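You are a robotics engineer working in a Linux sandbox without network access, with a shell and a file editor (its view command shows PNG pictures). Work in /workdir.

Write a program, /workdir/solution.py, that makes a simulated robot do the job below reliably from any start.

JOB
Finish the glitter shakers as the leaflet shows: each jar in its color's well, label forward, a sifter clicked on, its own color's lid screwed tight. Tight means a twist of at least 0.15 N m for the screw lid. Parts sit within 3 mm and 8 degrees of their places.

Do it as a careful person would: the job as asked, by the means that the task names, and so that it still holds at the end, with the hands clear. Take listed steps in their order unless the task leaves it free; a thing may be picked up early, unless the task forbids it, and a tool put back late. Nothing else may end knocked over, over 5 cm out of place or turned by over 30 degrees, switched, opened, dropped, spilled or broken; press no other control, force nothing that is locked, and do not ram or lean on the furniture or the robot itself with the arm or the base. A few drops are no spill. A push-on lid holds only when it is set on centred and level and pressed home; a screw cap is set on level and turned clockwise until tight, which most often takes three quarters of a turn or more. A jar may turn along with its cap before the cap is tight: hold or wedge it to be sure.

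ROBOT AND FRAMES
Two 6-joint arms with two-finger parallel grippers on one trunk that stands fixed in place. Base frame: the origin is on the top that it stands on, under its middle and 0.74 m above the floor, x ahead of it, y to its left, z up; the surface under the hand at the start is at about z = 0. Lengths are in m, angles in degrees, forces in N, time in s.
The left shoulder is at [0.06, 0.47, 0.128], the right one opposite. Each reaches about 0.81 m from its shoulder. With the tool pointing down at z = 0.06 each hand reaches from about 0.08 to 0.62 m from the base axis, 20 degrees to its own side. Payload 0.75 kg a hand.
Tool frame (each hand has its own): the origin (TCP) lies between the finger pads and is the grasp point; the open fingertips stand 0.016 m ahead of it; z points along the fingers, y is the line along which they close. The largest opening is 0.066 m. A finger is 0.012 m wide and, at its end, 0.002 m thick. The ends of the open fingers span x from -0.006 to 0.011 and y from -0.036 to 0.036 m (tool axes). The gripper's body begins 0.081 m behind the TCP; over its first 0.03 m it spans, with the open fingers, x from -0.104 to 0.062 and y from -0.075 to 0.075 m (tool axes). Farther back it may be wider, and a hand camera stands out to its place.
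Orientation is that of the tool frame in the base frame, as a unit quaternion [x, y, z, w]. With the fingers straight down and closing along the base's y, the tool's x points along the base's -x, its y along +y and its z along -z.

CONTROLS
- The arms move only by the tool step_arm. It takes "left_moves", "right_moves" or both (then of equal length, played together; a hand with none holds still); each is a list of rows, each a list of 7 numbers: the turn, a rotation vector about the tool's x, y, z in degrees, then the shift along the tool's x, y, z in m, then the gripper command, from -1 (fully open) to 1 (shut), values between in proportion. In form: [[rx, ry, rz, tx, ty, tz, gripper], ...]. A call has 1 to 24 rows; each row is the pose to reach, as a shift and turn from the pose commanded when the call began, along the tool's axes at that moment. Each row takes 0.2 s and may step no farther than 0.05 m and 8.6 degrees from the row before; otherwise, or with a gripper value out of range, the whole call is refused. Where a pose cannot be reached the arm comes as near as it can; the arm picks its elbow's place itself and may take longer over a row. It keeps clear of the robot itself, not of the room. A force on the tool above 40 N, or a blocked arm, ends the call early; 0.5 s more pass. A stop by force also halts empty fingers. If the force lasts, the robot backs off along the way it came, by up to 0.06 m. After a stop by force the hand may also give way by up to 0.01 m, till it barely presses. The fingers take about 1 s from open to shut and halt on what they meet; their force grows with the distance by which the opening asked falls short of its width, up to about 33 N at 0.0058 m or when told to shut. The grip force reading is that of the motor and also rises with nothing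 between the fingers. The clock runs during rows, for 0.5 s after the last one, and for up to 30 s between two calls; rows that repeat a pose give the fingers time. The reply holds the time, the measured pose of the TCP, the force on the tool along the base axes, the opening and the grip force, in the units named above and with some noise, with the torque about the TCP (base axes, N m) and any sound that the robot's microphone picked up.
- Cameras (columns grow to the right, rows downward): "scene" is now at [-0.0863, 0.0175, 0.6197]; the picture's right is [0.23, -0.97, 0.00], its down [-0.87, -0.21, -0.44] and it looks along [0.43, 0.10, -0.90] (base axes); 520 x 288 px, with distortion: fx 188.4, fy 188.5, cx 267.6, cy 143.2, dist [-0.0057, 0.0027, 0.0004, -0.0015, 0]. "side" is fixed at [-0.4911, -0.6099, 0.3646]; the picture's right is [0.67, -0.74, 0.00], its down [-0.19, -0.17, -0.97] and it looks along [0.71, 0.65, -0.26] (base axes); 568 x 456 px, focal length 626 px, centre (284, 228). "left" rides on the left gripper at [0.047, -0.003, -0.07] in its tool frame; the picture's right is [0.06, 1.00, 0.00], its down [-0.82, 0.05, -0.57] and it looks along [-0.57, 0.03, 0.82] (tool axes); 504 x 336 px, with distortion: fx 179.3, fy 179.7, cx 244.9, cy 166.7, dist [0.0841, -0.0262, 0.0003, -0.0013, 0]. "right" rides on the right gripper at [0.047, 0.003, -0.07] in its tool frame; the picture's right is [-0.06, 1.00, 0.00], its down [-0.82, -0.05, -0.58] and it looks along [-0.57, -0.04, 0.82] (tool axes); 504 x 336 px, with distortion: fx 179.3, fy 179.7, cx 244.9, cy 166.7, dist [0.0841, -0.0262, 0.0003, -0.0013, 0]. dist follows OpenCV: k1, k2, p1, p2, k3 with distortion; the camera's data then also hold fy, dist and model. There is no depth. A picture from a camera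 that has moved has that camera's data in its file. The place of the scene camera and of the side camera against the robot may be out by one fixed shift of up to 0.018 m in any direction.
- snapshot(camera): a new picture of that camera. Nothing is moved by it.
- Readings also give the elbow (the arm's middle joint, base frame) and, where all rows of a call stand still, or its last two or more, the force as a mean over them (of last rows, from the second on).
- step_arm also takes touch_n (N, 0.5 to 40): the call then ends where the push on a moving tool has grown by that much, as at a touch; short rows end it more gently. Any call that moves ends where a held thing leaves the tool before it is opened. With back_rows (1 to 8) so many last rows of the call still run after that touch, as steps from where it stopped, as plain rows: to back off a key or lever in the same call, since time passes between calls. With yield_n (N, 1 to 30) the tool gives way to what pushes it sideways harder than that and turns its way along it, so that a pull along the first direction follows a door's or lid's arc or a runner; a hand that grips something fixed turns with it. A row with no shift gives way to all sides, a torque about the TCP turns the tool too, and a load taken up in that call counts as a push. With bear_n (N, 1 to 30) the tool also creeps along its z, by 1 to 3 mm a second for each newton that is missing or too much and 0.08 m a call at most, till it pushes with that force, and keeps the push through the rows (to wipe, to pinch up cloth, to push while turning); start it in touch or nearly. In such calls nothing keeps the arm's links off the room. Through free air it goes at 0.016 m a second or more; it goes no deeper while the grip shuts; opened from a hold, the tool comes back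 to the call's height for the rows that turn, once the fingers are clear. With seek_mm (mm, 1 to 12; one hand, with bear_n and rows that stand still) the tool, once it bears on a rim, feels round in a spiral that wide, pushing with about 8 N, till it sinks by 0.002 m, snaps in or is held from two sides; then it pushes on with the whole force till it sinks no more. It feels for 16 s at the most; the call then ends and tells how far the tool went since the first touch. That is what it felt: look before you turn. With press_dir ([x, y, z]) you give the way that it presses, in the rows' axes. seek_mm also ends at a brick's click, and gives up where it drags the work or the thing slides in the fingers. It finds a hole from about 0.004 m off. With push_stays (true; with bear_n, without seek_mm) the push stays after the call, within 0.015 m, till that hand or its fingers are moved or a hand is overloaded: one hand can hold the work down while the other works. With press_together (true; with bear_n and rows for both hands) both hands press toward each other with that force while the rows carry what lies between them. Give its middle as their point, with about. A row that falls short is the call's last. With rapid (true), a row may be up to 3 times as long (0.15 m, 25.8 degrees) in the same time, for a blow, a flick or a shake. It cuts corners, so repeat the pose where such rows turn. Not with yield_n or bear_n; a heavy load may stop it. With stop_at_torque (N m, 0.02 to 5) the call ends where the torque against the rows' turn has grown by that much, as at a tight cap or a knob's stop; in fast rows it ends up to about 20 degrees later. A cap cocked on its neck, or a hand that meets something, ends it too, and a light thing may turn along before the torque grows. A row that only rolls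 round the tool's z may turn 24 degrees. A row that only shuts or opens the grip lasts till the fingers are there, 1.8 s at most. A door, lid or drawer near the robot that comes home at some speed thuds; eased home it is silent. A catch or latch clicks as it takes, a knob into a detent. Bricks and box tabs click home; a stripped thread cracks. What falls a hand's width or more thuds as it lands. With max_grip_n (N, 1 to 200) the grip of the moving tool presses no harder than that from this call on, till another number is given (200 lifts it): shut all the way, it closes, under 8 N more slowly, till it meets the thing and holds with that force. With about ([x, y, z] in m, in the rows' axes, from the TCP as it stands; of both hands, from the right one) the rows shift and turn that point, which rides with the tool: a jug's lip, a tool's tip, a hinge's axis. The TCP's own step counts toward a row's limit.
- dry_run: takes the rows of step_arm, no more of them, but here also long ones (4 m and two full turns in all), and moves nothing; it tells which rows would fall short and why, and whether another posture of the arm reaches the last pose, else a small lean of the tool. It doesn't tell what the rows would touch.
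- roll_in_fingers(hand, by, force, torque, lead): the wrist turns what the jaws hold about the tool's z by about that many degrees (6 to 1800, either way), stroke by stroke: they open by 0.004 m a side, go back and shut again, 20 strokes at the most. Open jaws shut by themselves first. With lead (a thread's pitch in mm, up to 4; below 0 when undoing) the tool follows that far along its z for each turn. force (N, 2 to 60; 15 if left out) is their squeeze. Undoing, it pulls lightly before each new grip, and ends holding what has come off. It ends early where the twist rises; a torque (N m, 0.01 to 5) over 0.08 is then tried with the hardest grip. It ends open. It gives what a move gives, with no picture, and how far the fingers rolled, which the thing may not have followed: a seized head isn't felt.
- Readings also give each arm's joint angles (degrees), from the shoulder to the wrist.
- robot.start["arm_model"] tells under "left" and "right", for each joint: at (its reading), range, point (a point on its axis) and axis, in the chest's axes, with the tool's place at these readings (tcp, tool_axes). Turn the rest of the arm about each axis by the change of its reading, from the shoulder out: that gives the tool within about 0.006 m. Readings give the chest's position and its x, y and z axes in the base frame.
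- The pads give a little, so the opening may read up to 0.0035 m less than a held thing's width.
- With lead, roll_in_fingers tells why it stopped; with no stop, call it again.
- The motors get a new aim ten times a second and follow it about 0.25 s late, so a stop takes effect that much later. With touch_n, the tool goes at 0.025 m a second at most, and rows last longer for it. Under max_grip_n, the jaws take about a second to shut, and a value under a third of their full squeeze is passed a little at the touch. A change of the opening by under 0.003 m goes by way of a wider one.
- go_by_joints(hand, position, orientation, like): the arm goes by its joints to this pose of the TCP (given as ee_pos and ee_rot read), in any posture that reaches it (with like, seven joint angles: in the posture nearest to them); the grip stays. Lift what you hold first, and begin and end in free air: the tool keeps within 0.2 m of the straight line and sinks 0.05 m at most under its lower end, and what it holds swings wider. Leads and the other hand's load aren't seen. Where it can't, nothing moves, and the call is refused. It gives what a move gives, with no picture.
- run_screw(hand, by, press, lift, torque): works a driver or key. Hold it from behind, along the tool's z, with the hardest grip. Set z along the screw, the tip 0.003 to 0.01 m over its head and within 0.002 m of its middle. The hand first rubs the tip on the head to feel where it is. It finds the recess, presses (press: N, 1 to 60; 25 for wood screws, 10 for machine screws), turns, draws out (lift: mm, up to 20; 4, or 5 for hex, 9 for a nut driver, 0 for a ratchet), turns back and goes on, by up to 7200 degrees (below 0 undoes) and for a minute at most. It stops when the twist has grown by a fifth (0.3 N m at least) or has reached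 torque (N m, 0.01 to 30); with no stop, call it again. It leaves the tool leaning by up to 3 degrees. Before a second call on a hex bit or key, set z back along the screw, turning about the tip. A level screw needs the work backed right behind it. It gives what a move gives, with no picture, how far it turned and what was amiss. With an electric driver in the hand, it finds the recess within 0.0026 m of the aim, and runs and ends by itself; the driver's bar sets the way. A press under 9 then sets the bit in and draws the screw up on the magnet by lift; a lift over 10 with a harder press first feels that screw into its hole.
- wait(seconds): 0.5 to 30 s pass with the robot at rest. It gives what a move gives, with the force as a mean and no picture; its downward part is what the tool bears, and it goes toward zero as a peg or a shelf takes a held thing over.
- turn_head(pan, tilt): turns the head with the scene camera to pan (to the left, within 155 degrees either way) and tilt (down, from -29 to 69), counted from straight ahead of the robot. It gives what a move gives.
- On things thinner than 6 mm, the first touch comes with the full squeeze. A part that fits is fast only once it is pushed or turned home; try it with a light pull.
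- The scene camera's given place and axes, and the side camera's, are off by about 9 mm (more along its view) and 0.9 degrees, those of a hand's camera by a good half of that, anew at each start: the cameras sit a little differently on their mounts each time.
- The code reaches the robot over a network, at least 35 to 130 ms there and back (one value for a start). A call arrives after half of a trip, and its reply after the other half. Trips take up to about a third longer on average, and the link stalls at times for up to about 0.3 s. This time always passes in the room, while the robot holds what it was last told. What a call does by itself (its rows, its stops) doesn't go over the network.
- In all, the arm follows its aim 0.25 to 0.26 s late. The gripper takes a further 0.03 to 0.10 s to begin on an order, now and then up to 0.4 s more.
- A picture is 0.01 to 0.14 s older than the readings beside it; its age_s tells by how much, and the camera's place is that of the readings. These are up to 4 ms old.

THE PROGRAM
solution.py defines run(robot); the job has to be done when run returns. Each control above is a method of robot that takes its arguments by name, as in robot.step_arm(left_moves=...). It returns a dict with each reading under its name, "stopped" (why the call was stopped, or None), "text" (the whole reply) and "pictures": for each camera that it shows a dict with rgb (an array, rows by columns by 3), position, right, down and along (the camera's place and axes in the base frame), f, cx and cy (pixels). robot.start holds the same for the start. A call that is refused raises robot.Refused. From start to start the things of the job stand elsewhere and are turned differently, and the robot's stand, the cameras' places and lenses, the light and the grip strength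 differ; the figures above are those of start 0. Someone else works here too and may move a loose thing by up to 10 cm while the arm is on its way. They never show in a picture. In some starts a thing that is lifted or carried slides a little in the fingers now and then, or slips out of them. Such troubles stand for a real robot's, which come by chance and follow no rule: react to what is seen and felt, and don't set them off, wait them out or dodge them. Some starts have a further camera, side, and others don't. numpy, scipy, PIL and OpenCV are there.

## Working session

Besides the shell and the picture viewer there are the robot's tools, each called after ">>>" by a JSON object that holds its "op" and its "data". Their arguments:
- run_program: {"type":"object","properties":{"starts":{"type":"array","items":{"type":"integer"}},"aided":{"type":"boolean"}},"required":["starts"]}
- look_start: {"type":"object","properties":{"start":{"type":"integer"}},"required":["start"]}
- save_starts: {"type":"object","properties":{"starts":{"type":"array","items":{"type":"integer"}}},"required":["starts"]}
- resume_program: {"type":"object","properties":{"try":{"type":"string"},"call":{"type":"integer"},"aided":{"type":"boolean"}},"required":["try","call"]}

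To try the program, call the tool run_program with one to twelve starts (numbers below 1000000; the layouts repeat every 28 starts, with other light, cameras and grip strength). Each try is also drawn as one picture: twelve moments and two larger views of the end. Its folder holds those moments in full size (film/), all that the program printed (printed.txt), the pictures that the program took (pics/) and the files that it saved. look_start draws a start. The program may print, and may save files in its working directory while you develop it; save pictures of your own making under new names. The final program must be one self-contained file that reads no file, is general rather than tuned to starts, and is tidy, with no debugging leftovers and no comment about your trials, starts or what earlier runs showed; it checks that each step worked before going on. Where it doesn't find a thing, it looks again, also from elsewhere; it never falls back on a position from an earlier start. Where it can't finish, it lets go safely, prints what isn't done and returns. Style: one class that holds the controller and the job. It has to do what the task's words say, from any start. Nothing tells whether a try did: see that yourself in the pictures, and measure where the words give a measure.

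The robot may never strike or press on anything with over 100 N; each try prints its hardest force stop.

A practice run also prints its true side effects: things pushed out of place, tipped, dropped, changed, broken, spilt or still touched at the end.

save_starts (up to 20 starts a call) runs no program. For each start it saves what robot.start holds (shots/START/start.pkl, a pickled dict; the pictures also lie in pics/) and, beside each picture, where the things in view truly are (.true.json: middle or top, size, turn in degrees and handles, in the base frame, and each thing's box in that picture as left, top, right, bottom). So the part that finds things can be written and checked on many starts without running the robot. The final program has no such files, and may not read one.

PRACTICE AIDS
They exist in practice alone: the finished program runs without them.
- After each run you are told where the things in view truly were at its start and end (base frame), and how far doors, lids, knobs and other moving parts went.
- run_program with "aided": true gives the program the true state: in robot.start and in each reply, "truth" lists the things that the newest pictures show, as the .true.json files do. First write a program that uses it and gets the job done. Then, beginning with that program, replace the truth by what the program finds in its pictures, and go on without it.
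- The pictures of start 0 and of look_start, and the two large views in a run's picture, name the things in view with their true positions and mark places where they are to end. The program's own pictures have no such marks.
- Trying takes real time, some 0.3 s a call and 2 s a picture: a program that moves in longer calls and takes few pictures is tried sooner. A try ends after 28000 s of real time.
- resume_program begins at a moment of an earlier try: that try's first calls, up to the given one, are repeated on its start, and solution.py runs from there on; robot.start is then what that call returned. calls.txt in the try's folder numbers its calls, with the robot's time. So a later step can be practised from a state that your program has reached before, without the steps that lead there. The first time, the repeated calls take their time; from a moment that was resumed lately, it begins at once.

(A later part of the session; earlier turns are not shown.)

>>> {"op": "run_program", "data": {"starts": [207,208,209,210,211,212,213,214,215,217,218,219]}}

```text
start 207: the program ran to its end; ended at 1348 s after 1015 calls; force stops 0; side effects: none; picture: runs/017_start207/film.png
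truly, at the start (base frame, m): shaker caddy middle [0.33, 0.05, 0.019], turned -90.0 degrees; glitter jar middle [0.416, 0.099, 0.044], turned 126.0 degrees; glitter jar middle [0.463, 0.171, 0.044], turned -156.0 degrees; glitter jar middle [0.139, 0.037, 0.044], turned -74.0 degrees; glitter jar middle [0.372, 0.303, 0.048], turned -57.0 degrees; sifter middle [0.217, 0.01, 0.005], turned 171.0 degrees; screw lid middle [0.47, -0.01, 0.011], turned -177.0 degrees; sifter middle [0.271, -0.263, 0.009], turned -104.0 degrees; screw lid middle [0.614, -0.218, 0.011], turned -80.0 degrees; sifter middle [0.481, 0.108, 0.005], turned -98.0 degrees; screw lid middle [0.116, -0.294, 0.011], turned 55.0 degrees; sifter middle [0.439, -0.111, 0.005], turned 109.0 degrees; screw lid middle [0.064, -0.118, 0.011], turned 10.0 degrees; lid tray middle [0.365, -0.235, 0.005], turned -90.0 degrees; jar tray middle [0.377, 0.336, 0.005], turned -83.0 degrees; shaker leaflet middle [0.62, 0.05, 0.133], turned -90.0 degrees
truly, at the end (base frame, m): shaker caddy middle [0.33, 0.05, 0.019], turned -90.0 degrees; glitter jar middle [0.331, 0.158, 0.054], turned -92.0 degrees; glitter jar middle [0.331, 0.086, 0.054], turned -93.0 degrees; glitter jar middle [0.33, 0.014, 0.054], turned -93.0 degrees; glitter jar middle [0.331, -0.057, 0.054], turned -93.0 degrees; sifter middle [0.331, 0.086, 0.094], turned 175.0 degrees; screw lid middle [0.331, 0.158, 0.091], turned 61.0 degrees; sifter middle [0.331, -0.057, 0.094], turned -90.0 degrees; screw lid middle [0.331, 0.086, 0.091], turned -68.0 degrees; sifter middle [0.331, 0.158, 0.094], turned -93.0 degrees; screw lid middle [0.33, 0.014, 0.091], turned 91.0 degrees; sifter middle [0.33, 0.014, 0.094], turned -88.0 degrees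; screw lid middle [0.331, -0.057, 0.091], turned 162.0 degrees; purple sock middle [0.063, -0.79, 0.004], its own corners (two of the hem, then the upper outer ends) [[0.162, -0.683, 0.005], [0.009, -0.752, 0.005], [-0.002, -0.927, 0.006], [0.055, -0.927, 0.007]], the middle of its top edge [0.081, -0.767, 0.001], 100% lying open; purple sock middle [0.283, -0.79, 0.004], its own corners (two of the hem, then the upper outer ends) [[0.382, -0.682, 0.005], [0.229, -0.752, 0.005], [0.218, -0.927, 0.006], [0.275, -0.927, 0.007]], the middle of its top edge [0.301, -0.767, 0.001], 100% lying open
Trying again, as the fingers didn't get a good hold of the lid.
All four shakers are finished.

start 208: the program ran to its end; ended at 1357 s after 1018 calls; force stops 0; side effects: none; picture: runs/017_start208/film.png
truly, at the start (base frame, m): shaker caddy middle [0.346, 0.1, 0.019], turned 104.0 degrees; glitter jar middle [0.255, 0.353, 0.048], turned -41.0 degrees; glitter jar middle [0.104, 0.094, 0.044], turned -124.0 degrees; glitter jar middle [0.291, 0.45, 0.048], turned -164.0 degrees; glitter jar middle [0.509, 0.372, 0.044], turned 30.0 degrees; sifter middle [0.091, -0.28, 0.005], turned 106.0 degrees; screw lid middle [0.22, -0.22, 0.015], turned 178.0 degrees; sifter middle [0.354, -0.172, 0.009], turned -152.0 degrees; screw lid middle [0.196, -0.124, 0.015], turned -47.0 degrees; sifter middle [0.112, -0.006, 0.005], turned -100.0 degrees; screw lid middle [0.081, -0.21, 0.011], turned 152.0 degrees; sifter middle [0.194, -0.013, 0.005], turned 39.0 degrees; screw lid middle [0.561, -0.189, 0.011], turned -53.0 degrees; lid tray middle [0.315, -0.185, 0.005], turned -90.0 degrees; shaker leaflet middle [0.57, 0.1, 0.133], turned -90.0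 degrees; jar tray middle [0.31, 0.385, 0.005], turned -90.0 degrees
truly, at the end (base frame, m): shaker caddy middle [0.346, 0.1, 0.019], turned 104.0 degrees; glitter jar middle [0.373, -0.005, 0.054], turned 101.0 degrees; glitter jar middle [0.355, 0.065, 0.054], turned 101.0 degrees; glitter jar middle [0.337, 0.135, 0.054], turned 102.0 degrees; glitter jar middle [0.32, 0.205, 0.054], turned 102.0 degrees; sifter middle [0.355, 0.065, 0.094], turned 129.0 degrees; screw lid middle [0.373, -0.005, 0.091], turned -110.0 degrees; sifter middle [0.373, -0.005, 0.094], turned 119.0 degrees; screw lid middle [0.355, 0.065, 0.091], turned 55.0 degrees; sifter middle [0.32, 0.205, 0.094], turned -81.0 degrees; screw lid middle [0.337, 0.135, 0.091], turned -15.0 degrees; sifter middle [0.337, 0.135, 0.094], turned 73.0 degrees; screw lid middle [0.32, 0.205, 0.091], turned -70.0 degrees; purple sock middle [0.233, -0.74, 0.004], its own corners (two of the hem, then the upper outer ends) [[0.332, -0.632, 0.005], [0.179, -0.702, 0.005], [0.168, -0.877, 0.006], [0.225, -0.877, 0.007]], the middle of its top edge [0.251, -0.717, 0.001], 100% lying open; purple sock middle [0.013, -0.74, 0.004], its own corners (two of the hem, then the upper outer ends) [[0.112, -0.633, 0.005], [-0.041, -0.702, 0.005], [-0.052, -0.877, 0.006], [0.005, -0.877, 0.007]], the middle of its top edge [0.031, -0.717, 0.001], 100% lying open
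Trying again, as the sifter isn't where it was.
All four shakers are finished.

start 209: the program ran to its end; ended at 1405 s after 1069 calls; force stops 0; side effects: none; picture: runs/017_start209/film.png
truly, at the start (base frame, m): shaker caddy middle [0.193, 0.127, 0.019], turned -3.0 degrees; glitter jar middle [0.407, 0.362, 0.044], turned -1.0 degrees; glitter jar middle [0.147, 0.231, 0.044], turned 25.0 degrees; glitter jar middle [0.164, -0.027, 0.044], turned 141.0 degrees; glitter jar middle [0.302, 0.343, 0.048], turned -157.0 degrees; sifter middle [0.583, -0.217, 0.005], turned 83.0 degrees; screw lid middle [0.178, -0.385, 0.011], turned -124.0 degrees; sifter middle [0.307, -0.189, 0.009], turned -3.0 degrees; screw lid middle [0.314, 0.018, 0.011], turned -176.0 degrees; sifter middle [0.241, 0.021, 0.005], turned -88.0 degrees; screw lid middle [-0.017, -0.226, 0.011], turned -59.0 degrees; sifter middle [0.035, -0.32, 0.005], turned 21.0 degrees; screw lid middle [0.159, -0.184, 0.015], turned -159.0 degrees; shaker leaflet middle [0.52, 0.05, 0.133], turned -90.0 degrees; lid tray middle [0.265, -0.235, 0.005], turned -90.0 degrees; teal t-shirt middle [0.343, -0.471, 0.032], its own corners (two of the hem, then the upper outer ends) [[0.264, -0.475, 0.001], [0.336, -0.467, 0.001], [0.393, -0.569, 0.001], [0.288, -0.394, 0.001]], the middle of its top edge [0.427, -0.493, 0.005], 20% lying open
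truly, at the end (base frame, m): shaker caddy middle [0.193, 0.126, 0.019], turned -3.0 degrees; glitter jar middle [0.086, 0.131, 0.054], turned -4.0 degrees; glitter jar middle [0.157, 0.128, 0.054], turned -6.0 degrees; glitter jar middle [0.23, 0.124, 0.054], turned -5.0 degrees; glitter jar middle [0.301, 0.121, 0.054], turned -7.0 degrees; sifter middle [0.301, 0.121, 0.094], turned 139.0 degrees; screw lid middle [0.086, 0.131, 0.091], turned 0.0 degrees; sifter middle [0.23, 0.124, 0.094], turned 9.0 degrees; screw lid middle [0.157, 0.128, 0.091], turned -16.0 degrees; sifter middle [0.157, 0.128, 0.094], turned -108.0 degrees; screw lid middle [0.23, 0.124, 0.091], turned 100.0 degrees; sifter middle [0.086, 0.131, 0.094], turned -153.0 degrees; screw lid middle [0.301, 0.121, 0.091], turned 65.0 degrees; purple sock middle [0.183, -0.79, 0.004], its own corners (two of the hem, then the upper outer ends) [[0.282, -0.682, 0.005], [0.129, -0.752, 0.005], [0.118, -0.927, 0.006], [0.175, -0.927, 0.007]], the middle of its top edge [0.201, -0.767, 0.001], 100% lying open; purple sock middle [-0.037, -0.79, 0.004], its own corners (two of the hem, then the upper outer ends) [[0.062, -0.683, 0.005], [-0.091, -0.752, 0.005], [-0.102, -0.927, 0.006], [-0.045, -0.927, 0.007]], the middle of its top edge [-0.019, -0.767, 0.001], 100% lying open; teal t-shirt middle [0.343, -0.471, 0.032], its own corners (two of the hem, then the upper outer ends) [[0.264, -0.475, 0.001], [0.336, -0.467, 0.001], [0.393, -0.569, 0.001], [0.288, -0.394, 0.001]], the middle of its top edge [0.427, -0.493, 0.005], 20% lying open
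All four shakers are finished.

start 210: the program ran to its end; ended at 1402 s after 1051 calls; force stops 0; side effects: none; picture: runs/017_start210/film.png
truly, at the start (base frame, m): shaker caddy middle [0.272, 0.014, 0.019], turned -91.0 degrees; glitter jar middle [0.502, 0.256, 0.044], turned -135.0 degrees; glitter jar middle [0.145, 0.249, 0.044], turned -97.0 degrees; glitter jar middle [0.258, 0.469, 0.044], turned -22.0 degrees; glitter jar middle [0.179, 0.097, 0.044], turned 13.0 degrees; sifter middle [0.026, -0.166, 0.005], turned -124.0 degrees; screw lid middle [0.306, -0.311, 0.015], turned 175.0 degrees; sifter middle [0.395, -0.077, 0.005], turned -9.0 degrees; screw lid middle [0.209, -0.42, 0.011], turned -95.0 degrees; sifter middle [0.143, -0.021, 0.005], turned -51.0 degrees; screw lid middle [0.416, -0.262, 0.015], turned -155.0 degrees; sifter middle [0.384, 0.109, 0.005], turned 5.0 degrees; screw lid middle [0.01, -0.327, 0.011], turned 72.0 degrees; jar tray middle [0.31, 0.285, 0.005], turned -90.0 degrees; shaker leaflet middle [0.57, 0.0, 0.133], turned -90.0 degrees; lid tray middle [0.315, -0.285, 0.005], turned -90.0 degrees
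truly, at the end (base frame, m): shaker caddy middle [0.272, 0.014, 0.019], turned -91.0 degrees; glitter jar middle [0.274, 0.122, 0.054], turned -94.0 degrees; glitter jar middle [0.272, 0.051, 0.054], turned -91.0 degrees; glitter jar middle [0.271, -0.021, 0.054], turned -94.0 degrees; glitter jar middle [0.27, -0.094, 0.054], turned -95.0 degrees; sifter middle [0.27, -0.094, 0.094], turned -168.0 degrees; screw lid middle [0.274, 0.122, 0.091], turned 52.0 degrees; sifter middle [0.271, -0.021, 0.094], turned 12.0 degrees; screw lid middle [0.272, 0.051, 0.091], turned -8.0 degrees; sifter middle [0.274, 0.122, 0.094], turned -138.0 degrees; screw lid middle [0.271, -0.021, 0.091], turned 67.0 degrees; sifter middle [0.272, 0.051, 0.094], turned -11.0 degrees; screw lid middle [0.27, -0.094, 0.091], turned -10.0 degrees; purple sock middle [0.233, -0.84, 0.004], its own corners (two of the hem, then the upper outer ends) [[0.332, -0.732, 0.005], [0.179, -0.802, 0.005], [0.168, -0.977, 0.006], [0.225, -0.977, 0.007]], the middle of its top edge [0.251, -0.817, 0.001], 100% lying open; purple sock middle [0.013, -0.84, 0.004], its own corners (two of the hem, then the upper outer ends) [[0.112, -0.733, 0.005], [-0.041, -0.802, 0.005], [-0.052, -0.977, 0.006], [0.005, -0.977, 0.007]], the middle of its top edge [0.031, -0.817, 0.001], 100% lying open; teal t-shirt middle [0.393, -0.52, 0.032], its own corners (two of the hem, then the upper outer ends) [[0.314, -0.525, 0.001], [0.386, -0.516, 0.001], [0.443, -0.619, 0.001], [0.338, -0.444, 0.001]], the middle of its top edge [0.477, -0.543, 0.005], 20% lying open
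Trying again, as something is in the way of the jar.
Trying again, as the sifter slipped out of the fingers.
Trying again, as the right arm was stopped: stopped (right hand): the held thing left the tool; the commanded pose is now the measured one.
All four shakers are finished.

start 211: the program ran to its end; ended at 1361 s after 1017 calls; force stops 0; side effects: none; picture: runs/017_start211/film.png
truly, at the start (base frame, m): shaker caddy middle [0.336, 0.004, 0.019], turned -92.0 degrees; glitter jar middle [0.214, 0.457, 0.044], turned 4.0 degrees; glitter jar middle [0.442, 0.053, 0.044], turned -141.0 degrees; glitter jar middle [0.119, 0.09, 0.044], turned 117.0 degrees; glitter jar middle [0.313, 0.307, 0.048], turned -37.0 degrees; sifter middle [0.21, -0.13, 0.005], turned 141.0 degrees; screw lid middle [0.161, 0.014, 0.011], turned 10.0 degrees; sifter middle [0.387, -0.245, 0.009], turned 82.0 degrees; screw lid middle [0.274, -0.223, 0.015], turned 98.0 degrees; sifter middle [0.44, -0.056, 0.005], turned 56.0 degrees; screw lid middle [0.172, -0.263, 0.011], turned 149.0 degrees; sifter middle [0.439, -0.135, 0.005], turned 115.0 degrees; screw lid middle [0.226, -0.412, 0.011], turned 113.0 degrees; shaker leaflet middle [0.62, 0.0, 0.133], turned -90.0 degrees; lid tray middle [0.365, -0.285, 0.005], turned -90.0 degrees; jar tray middle [0.36, 0.285, 0.005], turned -90.0 degrees
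truly, at the end (base frame, m): shaker caddy middle [0.336, 0.004, 0.019], turned -92.0 degrees; glitter jar middle [0.34, 0.111, 0.054], turned -93.0 degrees; glitter jar middle [0.337, 0.04, 0.054], turned -95.0 degrees; glitter jar middle [0.335, -0.032, 0.054], turned -95.0 degrees; glitter jar middle [0.332, -0.104, 0.054], turned -95.0 degrees; sifter middle [0.335, -0.032, 0.094], turned 137.0 degrees; screw lid middle [0.34, 0.111, 0.091], turned -154.0 degrees; sifter middle [0.332, -0.104, 0.094], turned 108.0 degrees; screw lid middle [0.337, 0.04, 0.091], turned -55.0 degrees; sifter middle [0.337, 0.04, 0.094], turned 138.0 degrees; screw lid middle [0.335, -0.032, 0.091], turned -32.0 degrees; sifter middle [0.34, 0.111, 0.094], turned -160.0 degrees; screw lid middle [0.332, -0.104, 0.091], turned -70.0 degrees; purple sock middle [0.063, -0.84, 0.004], its own corners (two of the hem, then the upper outer ends) [[0.162, -0.733, 0.005], [0.009, -0.802, 0.005], [-0.002, -0.977, 0.006], [0.055, -0.977, 0.007]], the middle of its top edge [0.081, -0.817, 0.001], 100% lying open; purple sock middle [0.283, -0.84, 0.004], its own corners (two of the hem, then the upper outer ends) [[0.382, -0.732, 0.005], [0.229, -0.802, 0.005], [0.218, -0.977, 0.006], [0.275, -0.977, 0.007]], the middle of its top edge [0.301, -0.817, 0.001], 100% lying open; teal t-shirt middle [0.443, -0.52, 0.032], its own corners (two of the hem, then the upper outer ends) [[0.364, -0.525, 0.001], [0.436, -0.516, 0.001], [0.493, -0.619, 0.001], [0.388, -0.444, 0.001]], the middle of its top edge [0.527, -0.543, 0.005], 20% lying open
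All four shakers are finished.

start 212: the program ran to its end; ended at 3071 s after 1960 calls; force stops 0; side effects: none; picture: runs/017_start212/film.png
truly, at the start (base frame, m): shaker caddy middle [0.28, 0.1, 0.019], turned -90.0 degrees; glitter jar middle [0.356, 0.504, 0.044], turned 13.0 degrees; glitter jar middle [0.394, 0.432, 0.048], turned -16.0 degrees; glitter jar middle [0.182, 0.192, 0.044], turned -39.0 degrees; glitter jar middle [0.101, 0.149, 0.044], turned 146.0 degrees; sifter middle [0.08, -0.298, 0.005], turned 99.0 degrees; screw lid middle [0.213, -0.137, 0.015], turned -120.0 degrees; sifter middle [0.004, -0.079, 0.005], turned 97.0 degrees; screw lid middle [0.389, -0.03, 0.011], turned -58.0 degrees; sifter middle [0.307, -0.128, 0.009], turned -147.0 degrees; screw lid middle [0.155, -0.054, 0.011], turned -100.0 degrees; sifter middle [0.162, -0.341, 0.005], turned -90.0 degrees; screw lid middle [0.485, -0.152, 0.011], turned 4.0 degrees; lid tray middle [0.315, -0.185, 0.005], turned -90.0 degrees; shaker leaflet middle [0.57, 0.1, 0.133], turned -90.0 degrees; teal t-shirt middle [0.393, -0.421, 0.032], its own corners (two of the hem, then the upper outer ends) [[0.314, -0.425, 0.001], [0.386, -0.417, 0.001], [0.442, -0.519, 0.001], [0.338, -0.344, 0.001]], the middle of its top edge [0.477, -0.443, 0.005], 20% lying open
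truly, at the end (base frame, m): shaker caddy middle [0.28, 0.1, 0.019], turned -90.0 degrees; glitter jar middle [0.281, 0.207, 0.054], turned -92.0 degrees; glitter jar middle [0.28, 0.135, 0.054], turned -89.0 degrees; glitter jar middle [0.28, 0.064, 0.054], turned -93.0 degrees; glitter jar middle [0.279, -0.009, 0.054], turned -91.0 degrees; sifter middle [0.28, 0.064, 0.094], turned 135.0 degrees; screw lid middle [0.281, 0.207, 0.091], turned 165.0 degrees; sifter middle [0.004, -0.079, 0.005], turned 97.0 degrees; screw lid middle [0.389, -0.03, 0.011], turned -58.0 degrees; sifter middle [0.279, -0.009, 0.094], turned -134.0 degrees; screw lid middle [0.28, 0.064, 0.091], turned 89.0 degrees; sifter middle [0.281, 0.207, 0.094], turned -29.0 degrees; screw lid middle [0.279, -0.009, 0.091], turned 57.0 degrees; purple sock middle [0.233, -0.74, 0.004], its own corners (two of the hem, then the upper outer ends) [[0.332, -0.633, 0.005], [0.178, -0.702, 0.005], [0.168, -0.877, 0.006], [0.225, -0.877, 0.007]], the middle of its top edge [0.251, -0.717, 0.001], 100% lying open; purple sock middle [0.013, -0.74, 0.004], its own corners (two of the hem, then the upper outer ends) [[0.112, -0.633, 0.005], [-0.042, -0.702, 0.005], [-0.052, -0.877, 0.006], [0.005, -0.877, 0.007]], the middle of its top edge [0.031, -0.717, 0.001], 100% lying open
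Trying again, as the fingers met something on their way down to the sifter.
Trying again, as the sifter isn't where it was.
Trying again, as something is in the way of the sifter.
Trying again, as the sifter isn't where it was.
Trying again, as the fingers met something on their way down to the sifter.
Trying again, as the fingers met something on their way down to the sifter.
Trying again, as the fingers met something on their way down to the sifter.
Trying again, as the fingers met something on their way down to the sifter.
Trying again, as the fingers met something on their way down to the sifter.
Trying again, as the fingers met something on their way down to the sifter.
Trying again, as the fingers met something on their way down to the sifter.
Trying again, as the fingers met something on their way down to the sifter.
Trying again, as the fingers met something on their way down to the sifter.
Trying again, as the fingers met something on their way down to the sifter.
Trying again, as the fingers met something on their way down to the sifter.
Trying again, as the fingers met something on their way down to the sifter.
Trying again, as the fingers met something on their way down to the sifter.
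Trying again, as the fingers met something on their way down to the sifter.
Trying again, as the fingers met something on their way down to the sifter.
Trying again, as the fingers met something on their way down to the sifter.
Trying again, as the fingers met something on their way down to the sifter.
Trying again, as the fingers met something on their way down to the sifter.
Trying again, as the fingers met something on their way down to the sifter.
Trying again, as the fingers met something on their way down to the sifter.
Trying again, as the fingers met something on their way down to the sifter.
Trying again, as the fingers met something on their way down to the sifter.
Trying again, as the fingers met something on their way down to the sifter.
Trying again, as the fingers met something on their way down to the sifter.
Not in place: the white jar's sifter, the white jar's lid.

start 213: the program ran to its end; ended at 1294 s after 994 calls; force stops 0; side effects: none; picture: runs/017_start213/film.png
truly, at the start (base frame, m): shaker caddy middle [0.306, -0.047, 0.019], turned -92.0 degrees; glitter jar middle [0.299, 0.202, 0.048], turned -73.0 degrees; glitter jar middle [0.222, 0.153, 0.044], turned 2.0 degrees; glitter jar middle [0.207, 0.059, 0.044], turned -127.0 degrees; glitter jar middle [0.397, 0.081, 0.044], turned 103.0 degrees; sifter middle [0.078, -0.221, 0.005], turned -136.0 degrees; screw lid middle [0.414, -0.039, 0.011], turned 146.0 degrees; sifter middle [0.183, -0.459, 0.005], turned 179.0 degrees; screw lid middle [0.39, -0.4, 0.015], turned -73.0 degrees; sifter middle [0.15, -0.113, 0.005], turned 29.0 degrees; screw lid middle [0.315, -0.312, 0.015], turned 172.0 degrees; sifter middle [0.399, -0.332, 0.009], turned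 167.0 degrees; screw lid middle [0.471, -0.126, 0.011], turned 110.0 degrees; lid tray middle [0.365, -0.335, 0.005], turned -90.0 degrees; jar tray middle [0.36, 0.235, 0.005], turned -90.0 degrees; shaker leaflet middle [0.623, -0.059, 0.133], turned -90.0 degrees
truly, at the end (base frame, m): shaker caddy middle [0.307, -0.047, 0.019], turned -92.0 degrees; glitter jar middle [0.309, 0.061, 0.054], turned -95.0 degrees; glitter jar middle [0.306, -0.012, 0.054], turned -91.0 degrees; glitter jar middle [0.306, -0.083, 0.054], turned -95.0 degrees; glitter jar middle [0.303, -0.155, 0.054], turned -93.0 degrees; sifter middle [0.303, -0.155, 0.094], turned -167.0 degrees; screw lid middle [0.309, 0.061, 0.091], turned 28.0 degrees; sifter middle [0.309, 0.061, 0.094], turned -91.0 degrees; screw lid middle [0.306, -0.012, 0.091], turned 109.0 degrees; sifter middle [0.306, -0.083, 0.094], turned 2.0 degrees; screw lid middle [0.306, -0.083, 0.091], turned 4.0 degrees; sifter middle [0.306, -0.012, 0.094], turned -152.0 degrees; screw lid middle [0.303, -0.155, 0.091], turned -51.0 degrees; purple sock middle [0.063, -0.89, 0.004], its own corners (two of the hem, then the upper outer ends) [[0.162, -0.783, 0.005], [0.008, -0.852, 0.005], [-0.002, -1.027, 0.006], [0.055, -1.027, 0.007]], the middle of its top edge [0.081, -0.867, 0.001], 100% lying open; purple sock middle [0.283, -0.89, 0.004], its own corners (two of the hem, then the upper outer ends) [[0.382, -0.783, 0.005], [0.228, -0.852, 0.005], [0.218, -1.027, 0.006], [0.275, -1.027, 0.007]], the middle of its top edge [0.301, -0.867, 0.001], 100% lying open; teal t-shirt middle [0.443, -0.571, 0.032], its own corners (two of the hem, then the upper outer ends) [[0.364, -0.575, 0.001], [0.436, -0.567, 0.001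], [0.492, -0.669, 0.001], [0.388, -0.494, 0.001]], the middle of its top edge [0.527, -0.593, 0.005], 20% lying open
All four shakers are finished.

start 214: the program ran to its end; ended at 1517 s after 1154 calls; force stops 0; side effects: none; picture: runs/017_start214/film.png
truly, at the start (base frame, m): shaker caddy middle [0.254, 0.083, 0.019], turned 168.0 degrees; glitter jar middle [0.221, 0.367, 0.044], turned 67.0 degrees; glitter jar middle [0.403, 0.278, 0.048], turned 49.0 degrees; glitter jar middle [0.521, 0.406, 0.044], turned -43.0 degrees; glitter jar middle [0.217, 0.205, 0.044], turned 109.0 degrees; sifter middle [0.437, -0.048, 0.005], turned 153.0 degrees; screw lid middle [0.163, -0.359, 0.011], turned -3.0 degrees; sifter middle [0.308, -0.31, 0.009], turned -110.0 degrees; screw lid middle [0.571, -0.281, 0.011], turned 55.0 degrees; sifter middle [0.147, -0.073, 0.005], turned 78.0 degrees; screw lid middle [0.275, -0.052, 0.011], turned 115.0 degrees; sifter middle [0.342, -0.079, 0.005], turned 86.0 degrees; screw lid middle [0.072, -0.16, 0.011], turned -12.0 degrees; lid tray middle [0.365, -0.235, 0.005], turned -90.0 degrees; jar tray middle [0.36, 0.335, 0.005], turned -90.0 degrees; shaker leaflet middle [0.613, 0.101, 0.133], turned -94.0 degrees
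truly, at the end (base frame, m): shaker caddy middle [0.254, 0.082, 0.019], turned 168.0 degrees; glitter jar middle [0.358, 0.06, 0.054], turned 167.0 degrees; glitter jar middle [0.288, 0.075, 0.054], turned 167.0 degrees; glitter jar middle [0.219, 0.09, 0.054], turned 164.0 degrees; glitter jar middle [0.149, 0.104, 0.054], turned 166.0 degrees; sifter middle [0.358, 0.06, 0.094], turned 146.0 degrees; screw lid middle [0.358, 0.06, 0.091], turned 170.0 degrees; sifter middle [0.288, 0.075, 0.094], turned -50.0 degrees; screw lid middle [0.288, 0.075, 0.091], turned -17.0 degrees; sifter middle [0.149, 0.104, 0.094], turned 82.0 degrees; screw lid middle [0.219, 0.09, 0.091], turned -69.0 degrees; sifter middle [0.219, 0.09, 0.094], turned 174.0 degrees; screw lid middle [0.149, 0.104, 0.091], turned 134.0 degrees; purple sock middle [0.063, -0.79, 0.004], its own corners (two of the hem, then the upper outer ends) [[0.162, -0.683, 0.005], [0.008, -0.752, 0.005], [-0.002, -0.927, 0.006], [0.055, -0.927, 0.007]], the middle of its top edge [0.081, -0.767, 0.001], 100% lying open; purple sock middle [0.283, -0.79, 0.004], its own corners (two of the hem, then the upper outer ends) [[0.382, -0.683, 0.005], [0.228, -0.752, 0.005], [0.218, -0.927, 0.006], [0.275, -0.927, 0.007]], the middle of its top edge [0.301, -0.767, 0.001], 100% lying open
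Trying again, as the sifter isn't where it was.
All four shakers are finished.

start 215: the program ran to its end; ended at 1310 s after 969 calls; force stops 0; side effects: none; picture: runs/017_start215/film.png
truly, at the start (base frame, m): shaker caddy middle [0.23, 0.05, 0.019], turned -90.0 degrees; glitter jar middle [0.472, 0.335, 0.044], turned -98.0 degrees; glitter jar middle [0.025, 0.258, 0.044], turned -125.0 degrees; glitter jar middle [0.364, 0.096, 0.044], turned 117.0 degrees; glitter jar middle [0.052, 0.169, 0.044], turned -88.0 degrees; sifter middle [0.099, -0.113, 0.005], turned -151.0 degrees; screw lid middle [0.022, -0.143, 0.011], turned 161.0 degrees; sifter middle [0.206, -0.259, 0.009], turned -102.0 degrees; screw lid middle [0.333, -0.049, 0.011], turned 177.0 degrees; sifter middle [0.318, -0.291, 0.009], turned 179.0 degrees; screw lid middle [0.066, 0.078, 0.011], turned -11.0 degrees; sifter middle [0.386, -0.313, 0.009], turned -63.0 degrees; screw lid middle [0.146, -0.044, 0.011], turned -100.0 degrees; shaker leaflet middle [0.524, 0.055, 0.133], turned -91.0 degrees; lid tray middle [0.265, -0.235, 0.005], turned -90.0 degrees; jar tray middle [0.26, 0.335, 0.005], turned -90.0 degrees
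truly, at the end (base frame, m): shaker caddy middle [0.23, 0.05, 0.019], turned -90.0 degrees; glitter jar middle [0.231, 0.157, 0.054], turned -91.0 degrees; glitter jar middle [0.231, 0.086, 0.054], turned -94.0 degrees; glitter jar middle [0.23, 0.014, 0.054], turned -94.0 degrees; glitter jar middle [0.23, -0.058, 0.054], turned -94.0 degrees; sifter middle [0.231, 0.086, 0.094], turned 158.0 degrees; screw lid middle [0.231, 0.157, 0.091], turned -35.0 degrees; sifter middle [0.23, -0.058, 0.094], turned -91.0 degrees; screw lid middle [0.231, 0.086, 0.091], turned -21.0 degrees; sifter middle [0.23, 0.014, 0.094], turned -141.0 degrees; screw lid middle [0.23, 0.014, 0.091], turned -175.0 degrees; sifter middle [0.231, 0.157, 0.094], turned 160.0 degrees; screw lid middle [0.23, -0.058, 0.091], turned -47.0 degrees; purple sock middle [0.183, -0.79, 0.004], its own corners (two of the hem, then the upper outer ends) [[0.282, -0.683, 0.005], [0.128, -0.752, 0.005], [0.118, -0.927, 0.006], [0.175, -0.927, 0.007]], the middle of its top edge [0.201, -0.767, 0.001], 100% lying open; purple sock middle [-0.037, -0.79, 0.004], its own corners (two of the hem, then the upper outer ends) [[0.062, -0.683, 0.005], [-0.092, -0.752, 0.005], [-0.102, -0.927, 0.006], [-0.045, -0.927, 0.007]], the middle of its top edge [-0.019, -0.767, 0.001], 100% lying open; teal t-shirt middle [0.343, -0.471, 0.032], its own corners (two of the hem, then the upper outer ends) [[0.264, -0.475, 0.001], [0.336, -0.467, 0.001], [0.392, -0.569, 0.001], [0.288, -0.394, 0.001]], the middle of its top edge [0.427, -0.493, 0.005], 20% lying open
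Trying again, as the fingers met something on their way down to the sifter.
All four shakers are finished.

start 217: the program ran to its end; ended at 1331 s after 1012 calls; force stops 0; side effects: none; picture: runs/017_start217/film.png
truly, at the start (base frame, m): shaker caddy middle [0.2, 0.109, 0.019], turned 177.0 degrees; glitter jar middle [0.199, 0.248, 0.044], turned 119.0 degrees; glitter jar middle [0.397, 0.364, 0.044], turned 157.0 degrees; glitter jar middle [0.187, 0.567, 0.044], turned 47.0 degrees; glitter jar middle [0.25, 0.438, 0.048], turned 41.0 degrees; sifter middle [0.19, -0.222, 0.009], turned -1.0 degrees; screw lid middle [0.098, -0.17, 0.011], turned -35.0 degrees; sifter middle [0.288, -0.032, 0.005], turned 98.0 degrees; screw lid middle [0.001, -0.232, 0.011], turned 76.0 degrees; sifter middle [0.461, -0.245, 0.005], turned -52.0 degrees; screw lid middle [0.249, -0.234, 0.015], turned 80.0 degrees; sifter middle [0.357, -0.026, 0.005], turned -103.0 degrees; screw lid middle [0.16, -0.035, 0.011], turned 116.0 degrees; shaker leaflet middle [0.52, 0.1, 0.133], turned -90.0 degrees; lid tray middle [0.265, -0.185, 0.005], turned -90.0 degrees; jar tray middle [0.26, 0.385, 0.005], turned -90.0 degrees
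truly, at the end (base frame, m): shaker caddy middle [0.2, 0.108, 0.019], turned 177.0 degrees; glitter jar middle [0.308, 0.102, 0.054], turned 173.0 degrees; glitter jar middle [0.236, 0.106, 0.054], turned 173.0 degrees; glitter jar middle [0.164, 0.11, 0.054], turned 173.0 degrees; glitter jar middle [0.092, 0.114, 0.054], turned 174.0 degrees; sifter middle [0.236, 0.106, 0.094], turned -80.0 degrees; screw lid middle [0.308, 0.102, 0.091], turned -154.0 degrees; sifter middle [0.164, 0.11, 0.094], turned 93.0 degrees; screw lid middle [0.236, 0.106, 0.091], turned -139.0 degrees; sifter middle [0.092, 0.114, 0.094], turned -61.0 degrees; screw lid middle [0.164, 0.11, 0.091], turned -89.0 degrees; sifter middle [0.308, 0.102, 0.094], turned -108.0 degrees; screw lid middle [0.092, 0.114, 0.091], turned -84.0 degrees; purple sock middle [0.183, -0.74, 0.004], its own corners (two of the hem, then the upper outer ends) [[0.282, -0.633, 0.005], [0.128, -0.702, 0.005], [0.118, -0.877, 0.006], [0.175, -0.877, 0.007]], the middle of its top edge [0.201, -0.717, 0.001], 100% lying open; purple sock middle [-0.037, -0.74, 0.004], its own corners (two of the hem, then the upper outer ends) [[0.062, -0.633, 0.005], [-0.092, -0.702, 0.005], [-0.102, -0.877, 0.006], [-0.045, -0.877, 0.007]], the middle of its top edge [-0.019, -0.717, 0.001], 100% lying open; teal t-shirt middle [0.343, -0.421, 0.032], its own corners (two of the hem, then the upper outer ends) [[0.264, -0.425, 0.001], [0.336, -0.417, 0.001], [0.392, -0.519, 0.001], [0.288, -0.344, 0.001]], the middle of its top edge [0.427, -0.443, 0.005], 20% lying open
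All four shakers are finished.

start 218: the program ran to its end; ended at 1416 s after 1073 calls; force stops 0; side effects: none; picture: runs/017_start218/film.png
truly, at the start (base frame, m): shaker caddy middle [0.282, 0.109, 0.019], turned -89.0 degrees; glitter jar middle [0.394, 0.143, 0.044], turned -53.0 degrees; glitter jar middle [0.168, 0.284, 0.044], turned 133.0 degrees; glitter jar middle [0.304, 0.426, 0.048], turned 120.0 degrees; glitter jar middle [0.068, 0.129, 0.044], turned -47.0 degrees; sifter middle [0.048, -0.152, 0.005], turned 61.0 degrees; screw lid middle [0.562, -0.178, 0.011], turned -100.0 degrees; sifter middle [0.192, 0.154, 0.005], turned 163.0 degrees; screw lid middle [0.12, -0.336, 0.011], turned 64.0 degrees; sifter middle [0.235, -0.116, 0.009], turned -66.0 degrees; screw lid middle [0.409, -0.176, 0.015], turned 78.0 degrees; sifter middle [0.376, 0.048, 0.005], turned -40.0 degrees; screw lid middle [0.151, -0.043, 0.011], turned -26.0 degrees; lid tray middle [0.315, -0.185, 0.005], turned -90.0 degrees; shaker leaflet middle [0.57, 0.1, 0.133], turned -90.0 degrees; jar tray middle [0.326, 0.416, 0.005], turned -81.0 degrees
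truly, at the end (base frame, m): shaker caddy middle [0.282, 0.109, 0.019], turned -89.0 degrees; glitter jar middle [0.28, 0.216, 0.054], turned -92.0 degrees; glitter jar middle [0.282, 0.144, 0.054], turned -91.0 degrees; glitter jar middle [0.283, 0.072, 0.054], turned -90.0 degrees; glitter jar middle [0.284, 0.0, 0.054], turned -91.0 degrees; sifter middle [0.284, 0.0, 0.094], turned 24.0 degrees; screw lid middle [0.28, 0.216, 0.091], turned -113.0 degrees; sifter middle [0.283, 0.072, 0.094], turned -112.0 degrees; screw lid middle [0.282, 0.144, 0.091], turned -93.0 degrees; sifter middle [0.28, 0.216, 0.094], turned -25.0 degrees; screw lid middle [0.283, 0.072, 0.091], turned -58.0 degrees; sifter middle [0.282, 0.144, 0.094], turned -53.0 degrees; screw lid middle [0.284, 0.0, 0.091], turned 135.0 degrees; purple sock middle [0.233, -0.74, 0.004], its own corners (two of the hem, then the upper outer ends) [[0.332, -0.632, 0.005], [0.179, -0.702, 0.005], [0.168, -0.877, 0.006], [0.225, -0.877, 0.007]], the middle of its top edge [0.251, -0.717, 0.001], 100% lying open; purple sock middle [0.013, -0.74, 0.004], its own corners (two of the hem, then the upper outer ends) [[0.112, -0.633, 0.005], [-0.041, -0.702, 0.005], [-0.052, -0.877, 0.006], [0.005, -0.877, 0.007]], the middle of its top edge [0.031, -0.717, 0.001], 100% lying open; jar tray middle [0.326, 0.416, 0.005], turned -81.0 degrees
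Trying again, as the jar slipped out of the fingers.
All four shakers are finished.

start 219: the program ran to its end; ended at 1494 s after 1081 calls; force stops 0; side effects: none; picture: runs/017_start219/film.png
truly, at the start (base frame, m): shaker caddy middle [0.194, 0.105, 0.019], turned 2.0 degrees; glitter jar middle [0.168, 0.379, 0.044], turned -51.0 degrees; glitter jar middle [0.278, 0.325, 0.048], turned 107.0 degrees; glitter jar middle [0.352, 0.37, 0.048], turned 13.0 degrees; glitter jar middle [0.223, 0.504, 0.044], turned -63.0 degrees; sifter middle [0.247, 0.0, 0.005], turned -84.0 degrees; screw lid middle [0.383, -0.022, 0.011], turned 135.0 degrees; sifter middle [0.361, -0.217, 0.009], turned -21.0 degrees; screw lid middle [0.433, -0.247, 0.015], turned -88.0 degrees; sifter middle [0.547, -0.255, 0.005], turned 119.0 degrees; screw lid middle [0.027, -0.178, 0.011], turned -3.0 degrees; sifter middle [0.128, -0.13, 0.005], turned -36.0 degrees; screw lid middle [0.259, -0.098, 0.011], turned 11.0 degrees; teal t-shirt middle [0.393, -0.471, 0.032], its own corners (two of the hem, then the upper outer ends) [[0.314, -0.475, 0.001], [0.386, -0.467, 0.001], [0.442, -0.569, 0.001], [0.338, -0.394, 0.001]], the middle of its top edge [0.477, -0.493, 0.005], 20% lying open; jar tray middle [0.31, 0.335, 0.005], turned -90.0 degrees; shaker leaflet middle [0.549, 0.093, 0.133], turned -90.0 degrees
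truly, at the end (base frame, m): shaker caddy middle [0.194, 0.104, 0.019], turned 2.0 degrees; glitter jar middle [0.086, 0.101, 0.054], turned -1.0 degrees; glitter jar middle [0.158, 0.103, 0.054], turned -2.0 degrees; glitter jar middle [0.23, 0.106, 0.054], turned -1.0 degrees; glitter jar middle [0.302, 0.107, 0.054], turned -1.0 degrees; sifter middle [0.23, 0.106, 0.094], turned -79.0 degrees; screw lid middle [0.086, 0.101, 0.091], turned -62.0 degrees; screw lid middle [0.158, 0.103, 0.091], turned 117.0 degrees; sifter middle [0.302, 0.107, 0.094], turned -9.0 degrees; screw lid middle [0.23, 0.106, 0.091], turned 122.0 degrees; sifter middle [0.158, 0.103, 0.094], turned -68.0 degrees; screw lid middle [0.302, 0.107, 0.091], turned -169.0 degrees; purple sock middle [0.233, -0.79, 0.004], its own corners (two of the hem, then the upper outer ends) [[0.332, -0.683, 0.005], [0.178, -0.752, 0.005], [0.168, -0.927, 0.006], [0.225, -0.927, 0.007]], the middle of its top edge [0.251, -0.767, 0.001], 100% lying open; purple sock middle [0.013, -0.79, 0.004], its own corners (two of the hem, then the upper outer ends) [[0.112, -0.683, 0.005], [-0.042, -0.752, 0.005], [-0.052, -0.927, 0.006], [0.005, -0.927, 0.007]], the middle of its top edge [0.031, -0.767, 0.001], 100% lying open; teal t-shirt middle [0.393, -0.471, 0.032], its own corners (two of the hem, then the upper outer ends) [[0.314, -0.475, 0.001], [0.386, -0.467, 0.001], [0.442, -0.569, 0.001], [0.338, -0.394, 0.001]], the middle of its top edge [0.477, -0.493, 0.005], 20% lying open
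Trying again, as the fingers didn't get a good hold of the sifter.
All four shakers are finished.
```

```bash
cd /workdir && ls runs/017_start212 runs/017_start212/pics | head -30 && wc -l runs/017_start212/calls.txt && head -5 runs/017_start212/calls.txt | cut -c1-300 && cat dev/rec.py | head -60; grep -c snap runs/017_start219/calls.txt
```

```text
runs/017_start212:
calls.txt
film
film.png
pics
printed.txt
solution.py

runs/017_start212/pics:
000_left.json
000_left.png
000_right.json
000_right.png
000_scene.json
000_scene.png
000_side.json
000_side.png
010_scene.json
010_scene.png
014_left.json
014_left.png
019_left.json
019_left.png
023_left.json
023_left.png
028_left.json
028_left.png
031_left.json
031_left.png
035_left.json
1918 runs/017_start212/calls.txt
1 0.9 s go_by_joints
2 6.2 s step_arm
3 7.4 s step_arm
4 8.2 s go_by_joints
5 13.6 s step_arm


import pickle, traceback, time
np.set_printoptions(precision=2, suppress=True, linewidth=200)
class Rec:
    def __init__(s, robot):
        s.r = robot; s.start = robot.start; s.Refused = robot.Refused; s.log = []; s.truth = robot.start.get('truth')
    def __getattr__(s, name):
        def f(**k):
            try: r = getattr(s.r, name)(**k)
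            except s.Refused as e:
                s.log.append((name, k, str(e))); print('REFUSED', len(s.log), name, e); raise
            s.log.append((name, k, {a: b for a, b in r.items() if a != 'pictures'}))
            if r.get('truth'): s.truth = r['truth']
            if r.get('stopped'): print('   #%d stopped:' % len(s.log), r['stopped'])
            return r
        return f
    def save(s, **more):
        st = {a: b for a, b in s.start.items() if a != 'pictures'}
        pickle.dump(dict(start=st, log=s.log, **more), open('log.pkl', 'wb'))
79
```

View /workdir/runs/017_start212/film.png

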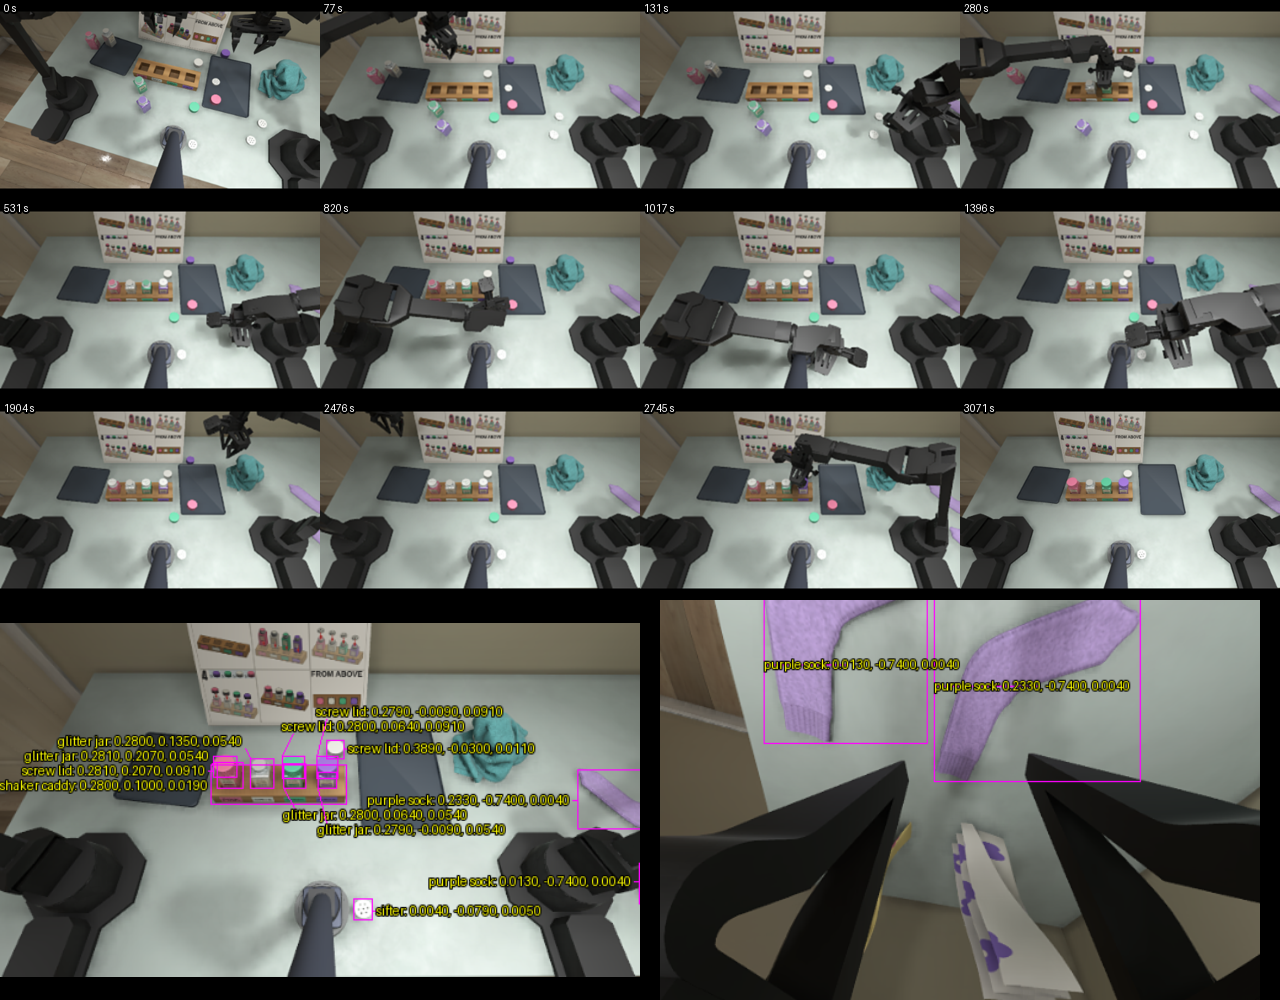

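View /workdir/runs/017_start219/film.png

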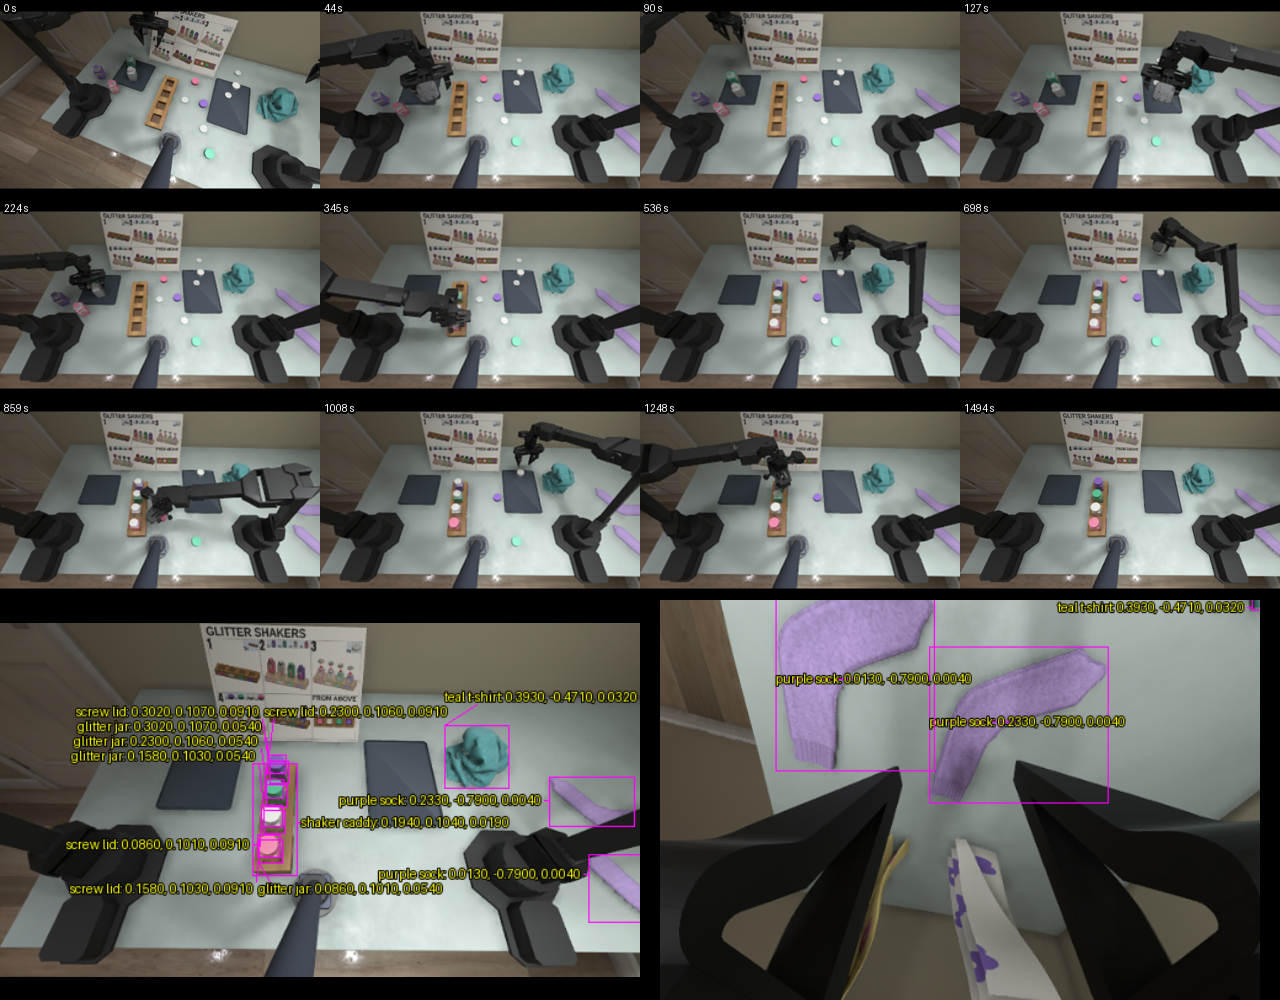

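```bash
cd /workdir && for r in runs/*_start{16,44,72,100,128,156}; do [ -f $r/out.txt ] && echo $r && grep -n -A14 "TAKE sif.*\[ *-\?[0-9]\.[0-9]* *-[78][0-9]\." $r/out.txt | cut -c1-200 | head -40; done; ls dev
```

```text
runs/009_start44
runs/011_start100
91:#274 403s TAKE sif right for 1 gap 54 h 2.5 pitch 12 [  7.19 -76.75  -0.86]
92-#280 422s   locate sif True 0.82 [-0.48 -0.88  0.26] z -0.6
93-#283 425s   lower [12.25  1.  ] off [0.2  0.23 1.01] Fz 1.8 
94-#285 428s   shut True 34.7 gf 27
95-#286 429s DELIVER 1
96-#286 429s STAND sif [120.  30.   0.]
97-#289 438s   load  [-1.35  0.37  0.24]
98-#291 440s   lower [10. -2.] off [-0.29  1.7  -1.  ] Fz 7.1 
99-#294 443s TAKE sif left for 1 gap 54 h 2.5 pitch 0 [120.  30.   0.]
100-#300 463s   locate sif True 0.85 [-0.23  0.36 -0.49] z -0.5
101-#303 466s   lower [12.25  1.  ] off [0.   0.62 1.58] Fz 0.2 
102-#310 473s   shut True 33.9 gf 27
103-#311 474s DELIVER 1
104-#313 476s   load  [-1.54  0.92  1.09]
105-#313 476s   locate jarwh True 0.70 [1.02 0.34 0.24] z 10.3
runs/014_start156
102:#520 633s TAKE sif right for 1 gap 54 h 2.5 pitch 12 [  7.46 -78.48  -0.66]
103-#528 654s   locate sif True 0.83 [-0.16 -1.41 -0.12] z -0.8
104-#533 658s   lower [12.25  1.  ] off [0.66 0.06 1.76] Fz 1.9 
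105-#537 662s   shut True 34.7 gf 33
106-#538 663s DELIVER 1
107-#538 663s STAND sif [120.  30.   0.]
108-#543 673s   load  [0.4  0.06 0.18]
109-#548 677s   lower [26. 18. 10.  4. -2.] off [-0.31 -0.61 -0.52] Fz 2.5 
110-#551 680s TAKE sif left for 1 gap 54 h 2.5 pitch 0 [120.  30.   0.]
111-#559 703s   locate sif True 0.87 [ 1.22  0.82 -0.94] z -0.9
112-#564 708s   lower [12.25  1.  ] off [-0.19  0.63  1.97] Fz 0.2 
113-#572 715s   shut True 34.7 gf 33
114-#573 716s DELIVER 1
115-#578 721s   load  [-0.84  0.19  1.59]
116-#578 721s   locate jarwh True 0.85 [ 0.63  0.21 -0.23] z 9.8
aid.py
aims.py
ana.py
ba.py
ba2.py
ba3.py
base.py
build.py
calview.py
cover.py
crops.py
drops.py
edit.py
exp1.py
exp2.py
exp3.py
exp4.py
exp6.py
full.py
held.py
hollow.py
kin.py
labels.py
lib.py
mc.py
mont.py
offsurvey.py
pics.py
plantest.py
plot.py
rec.py
refind.py
replay.py
slides.py
t1.py
t10.py
t11.py
t12.py
t13.py
t14.py
t15.py
t16.py
t17.py
t2.py
t20.py
t21.py
t22.py
t3.py
t4.py
t5.py
t6.py
t7.py
t8.py
t9.py
tl.py
torque.py
trace.py
truepose.py
vis.py
```

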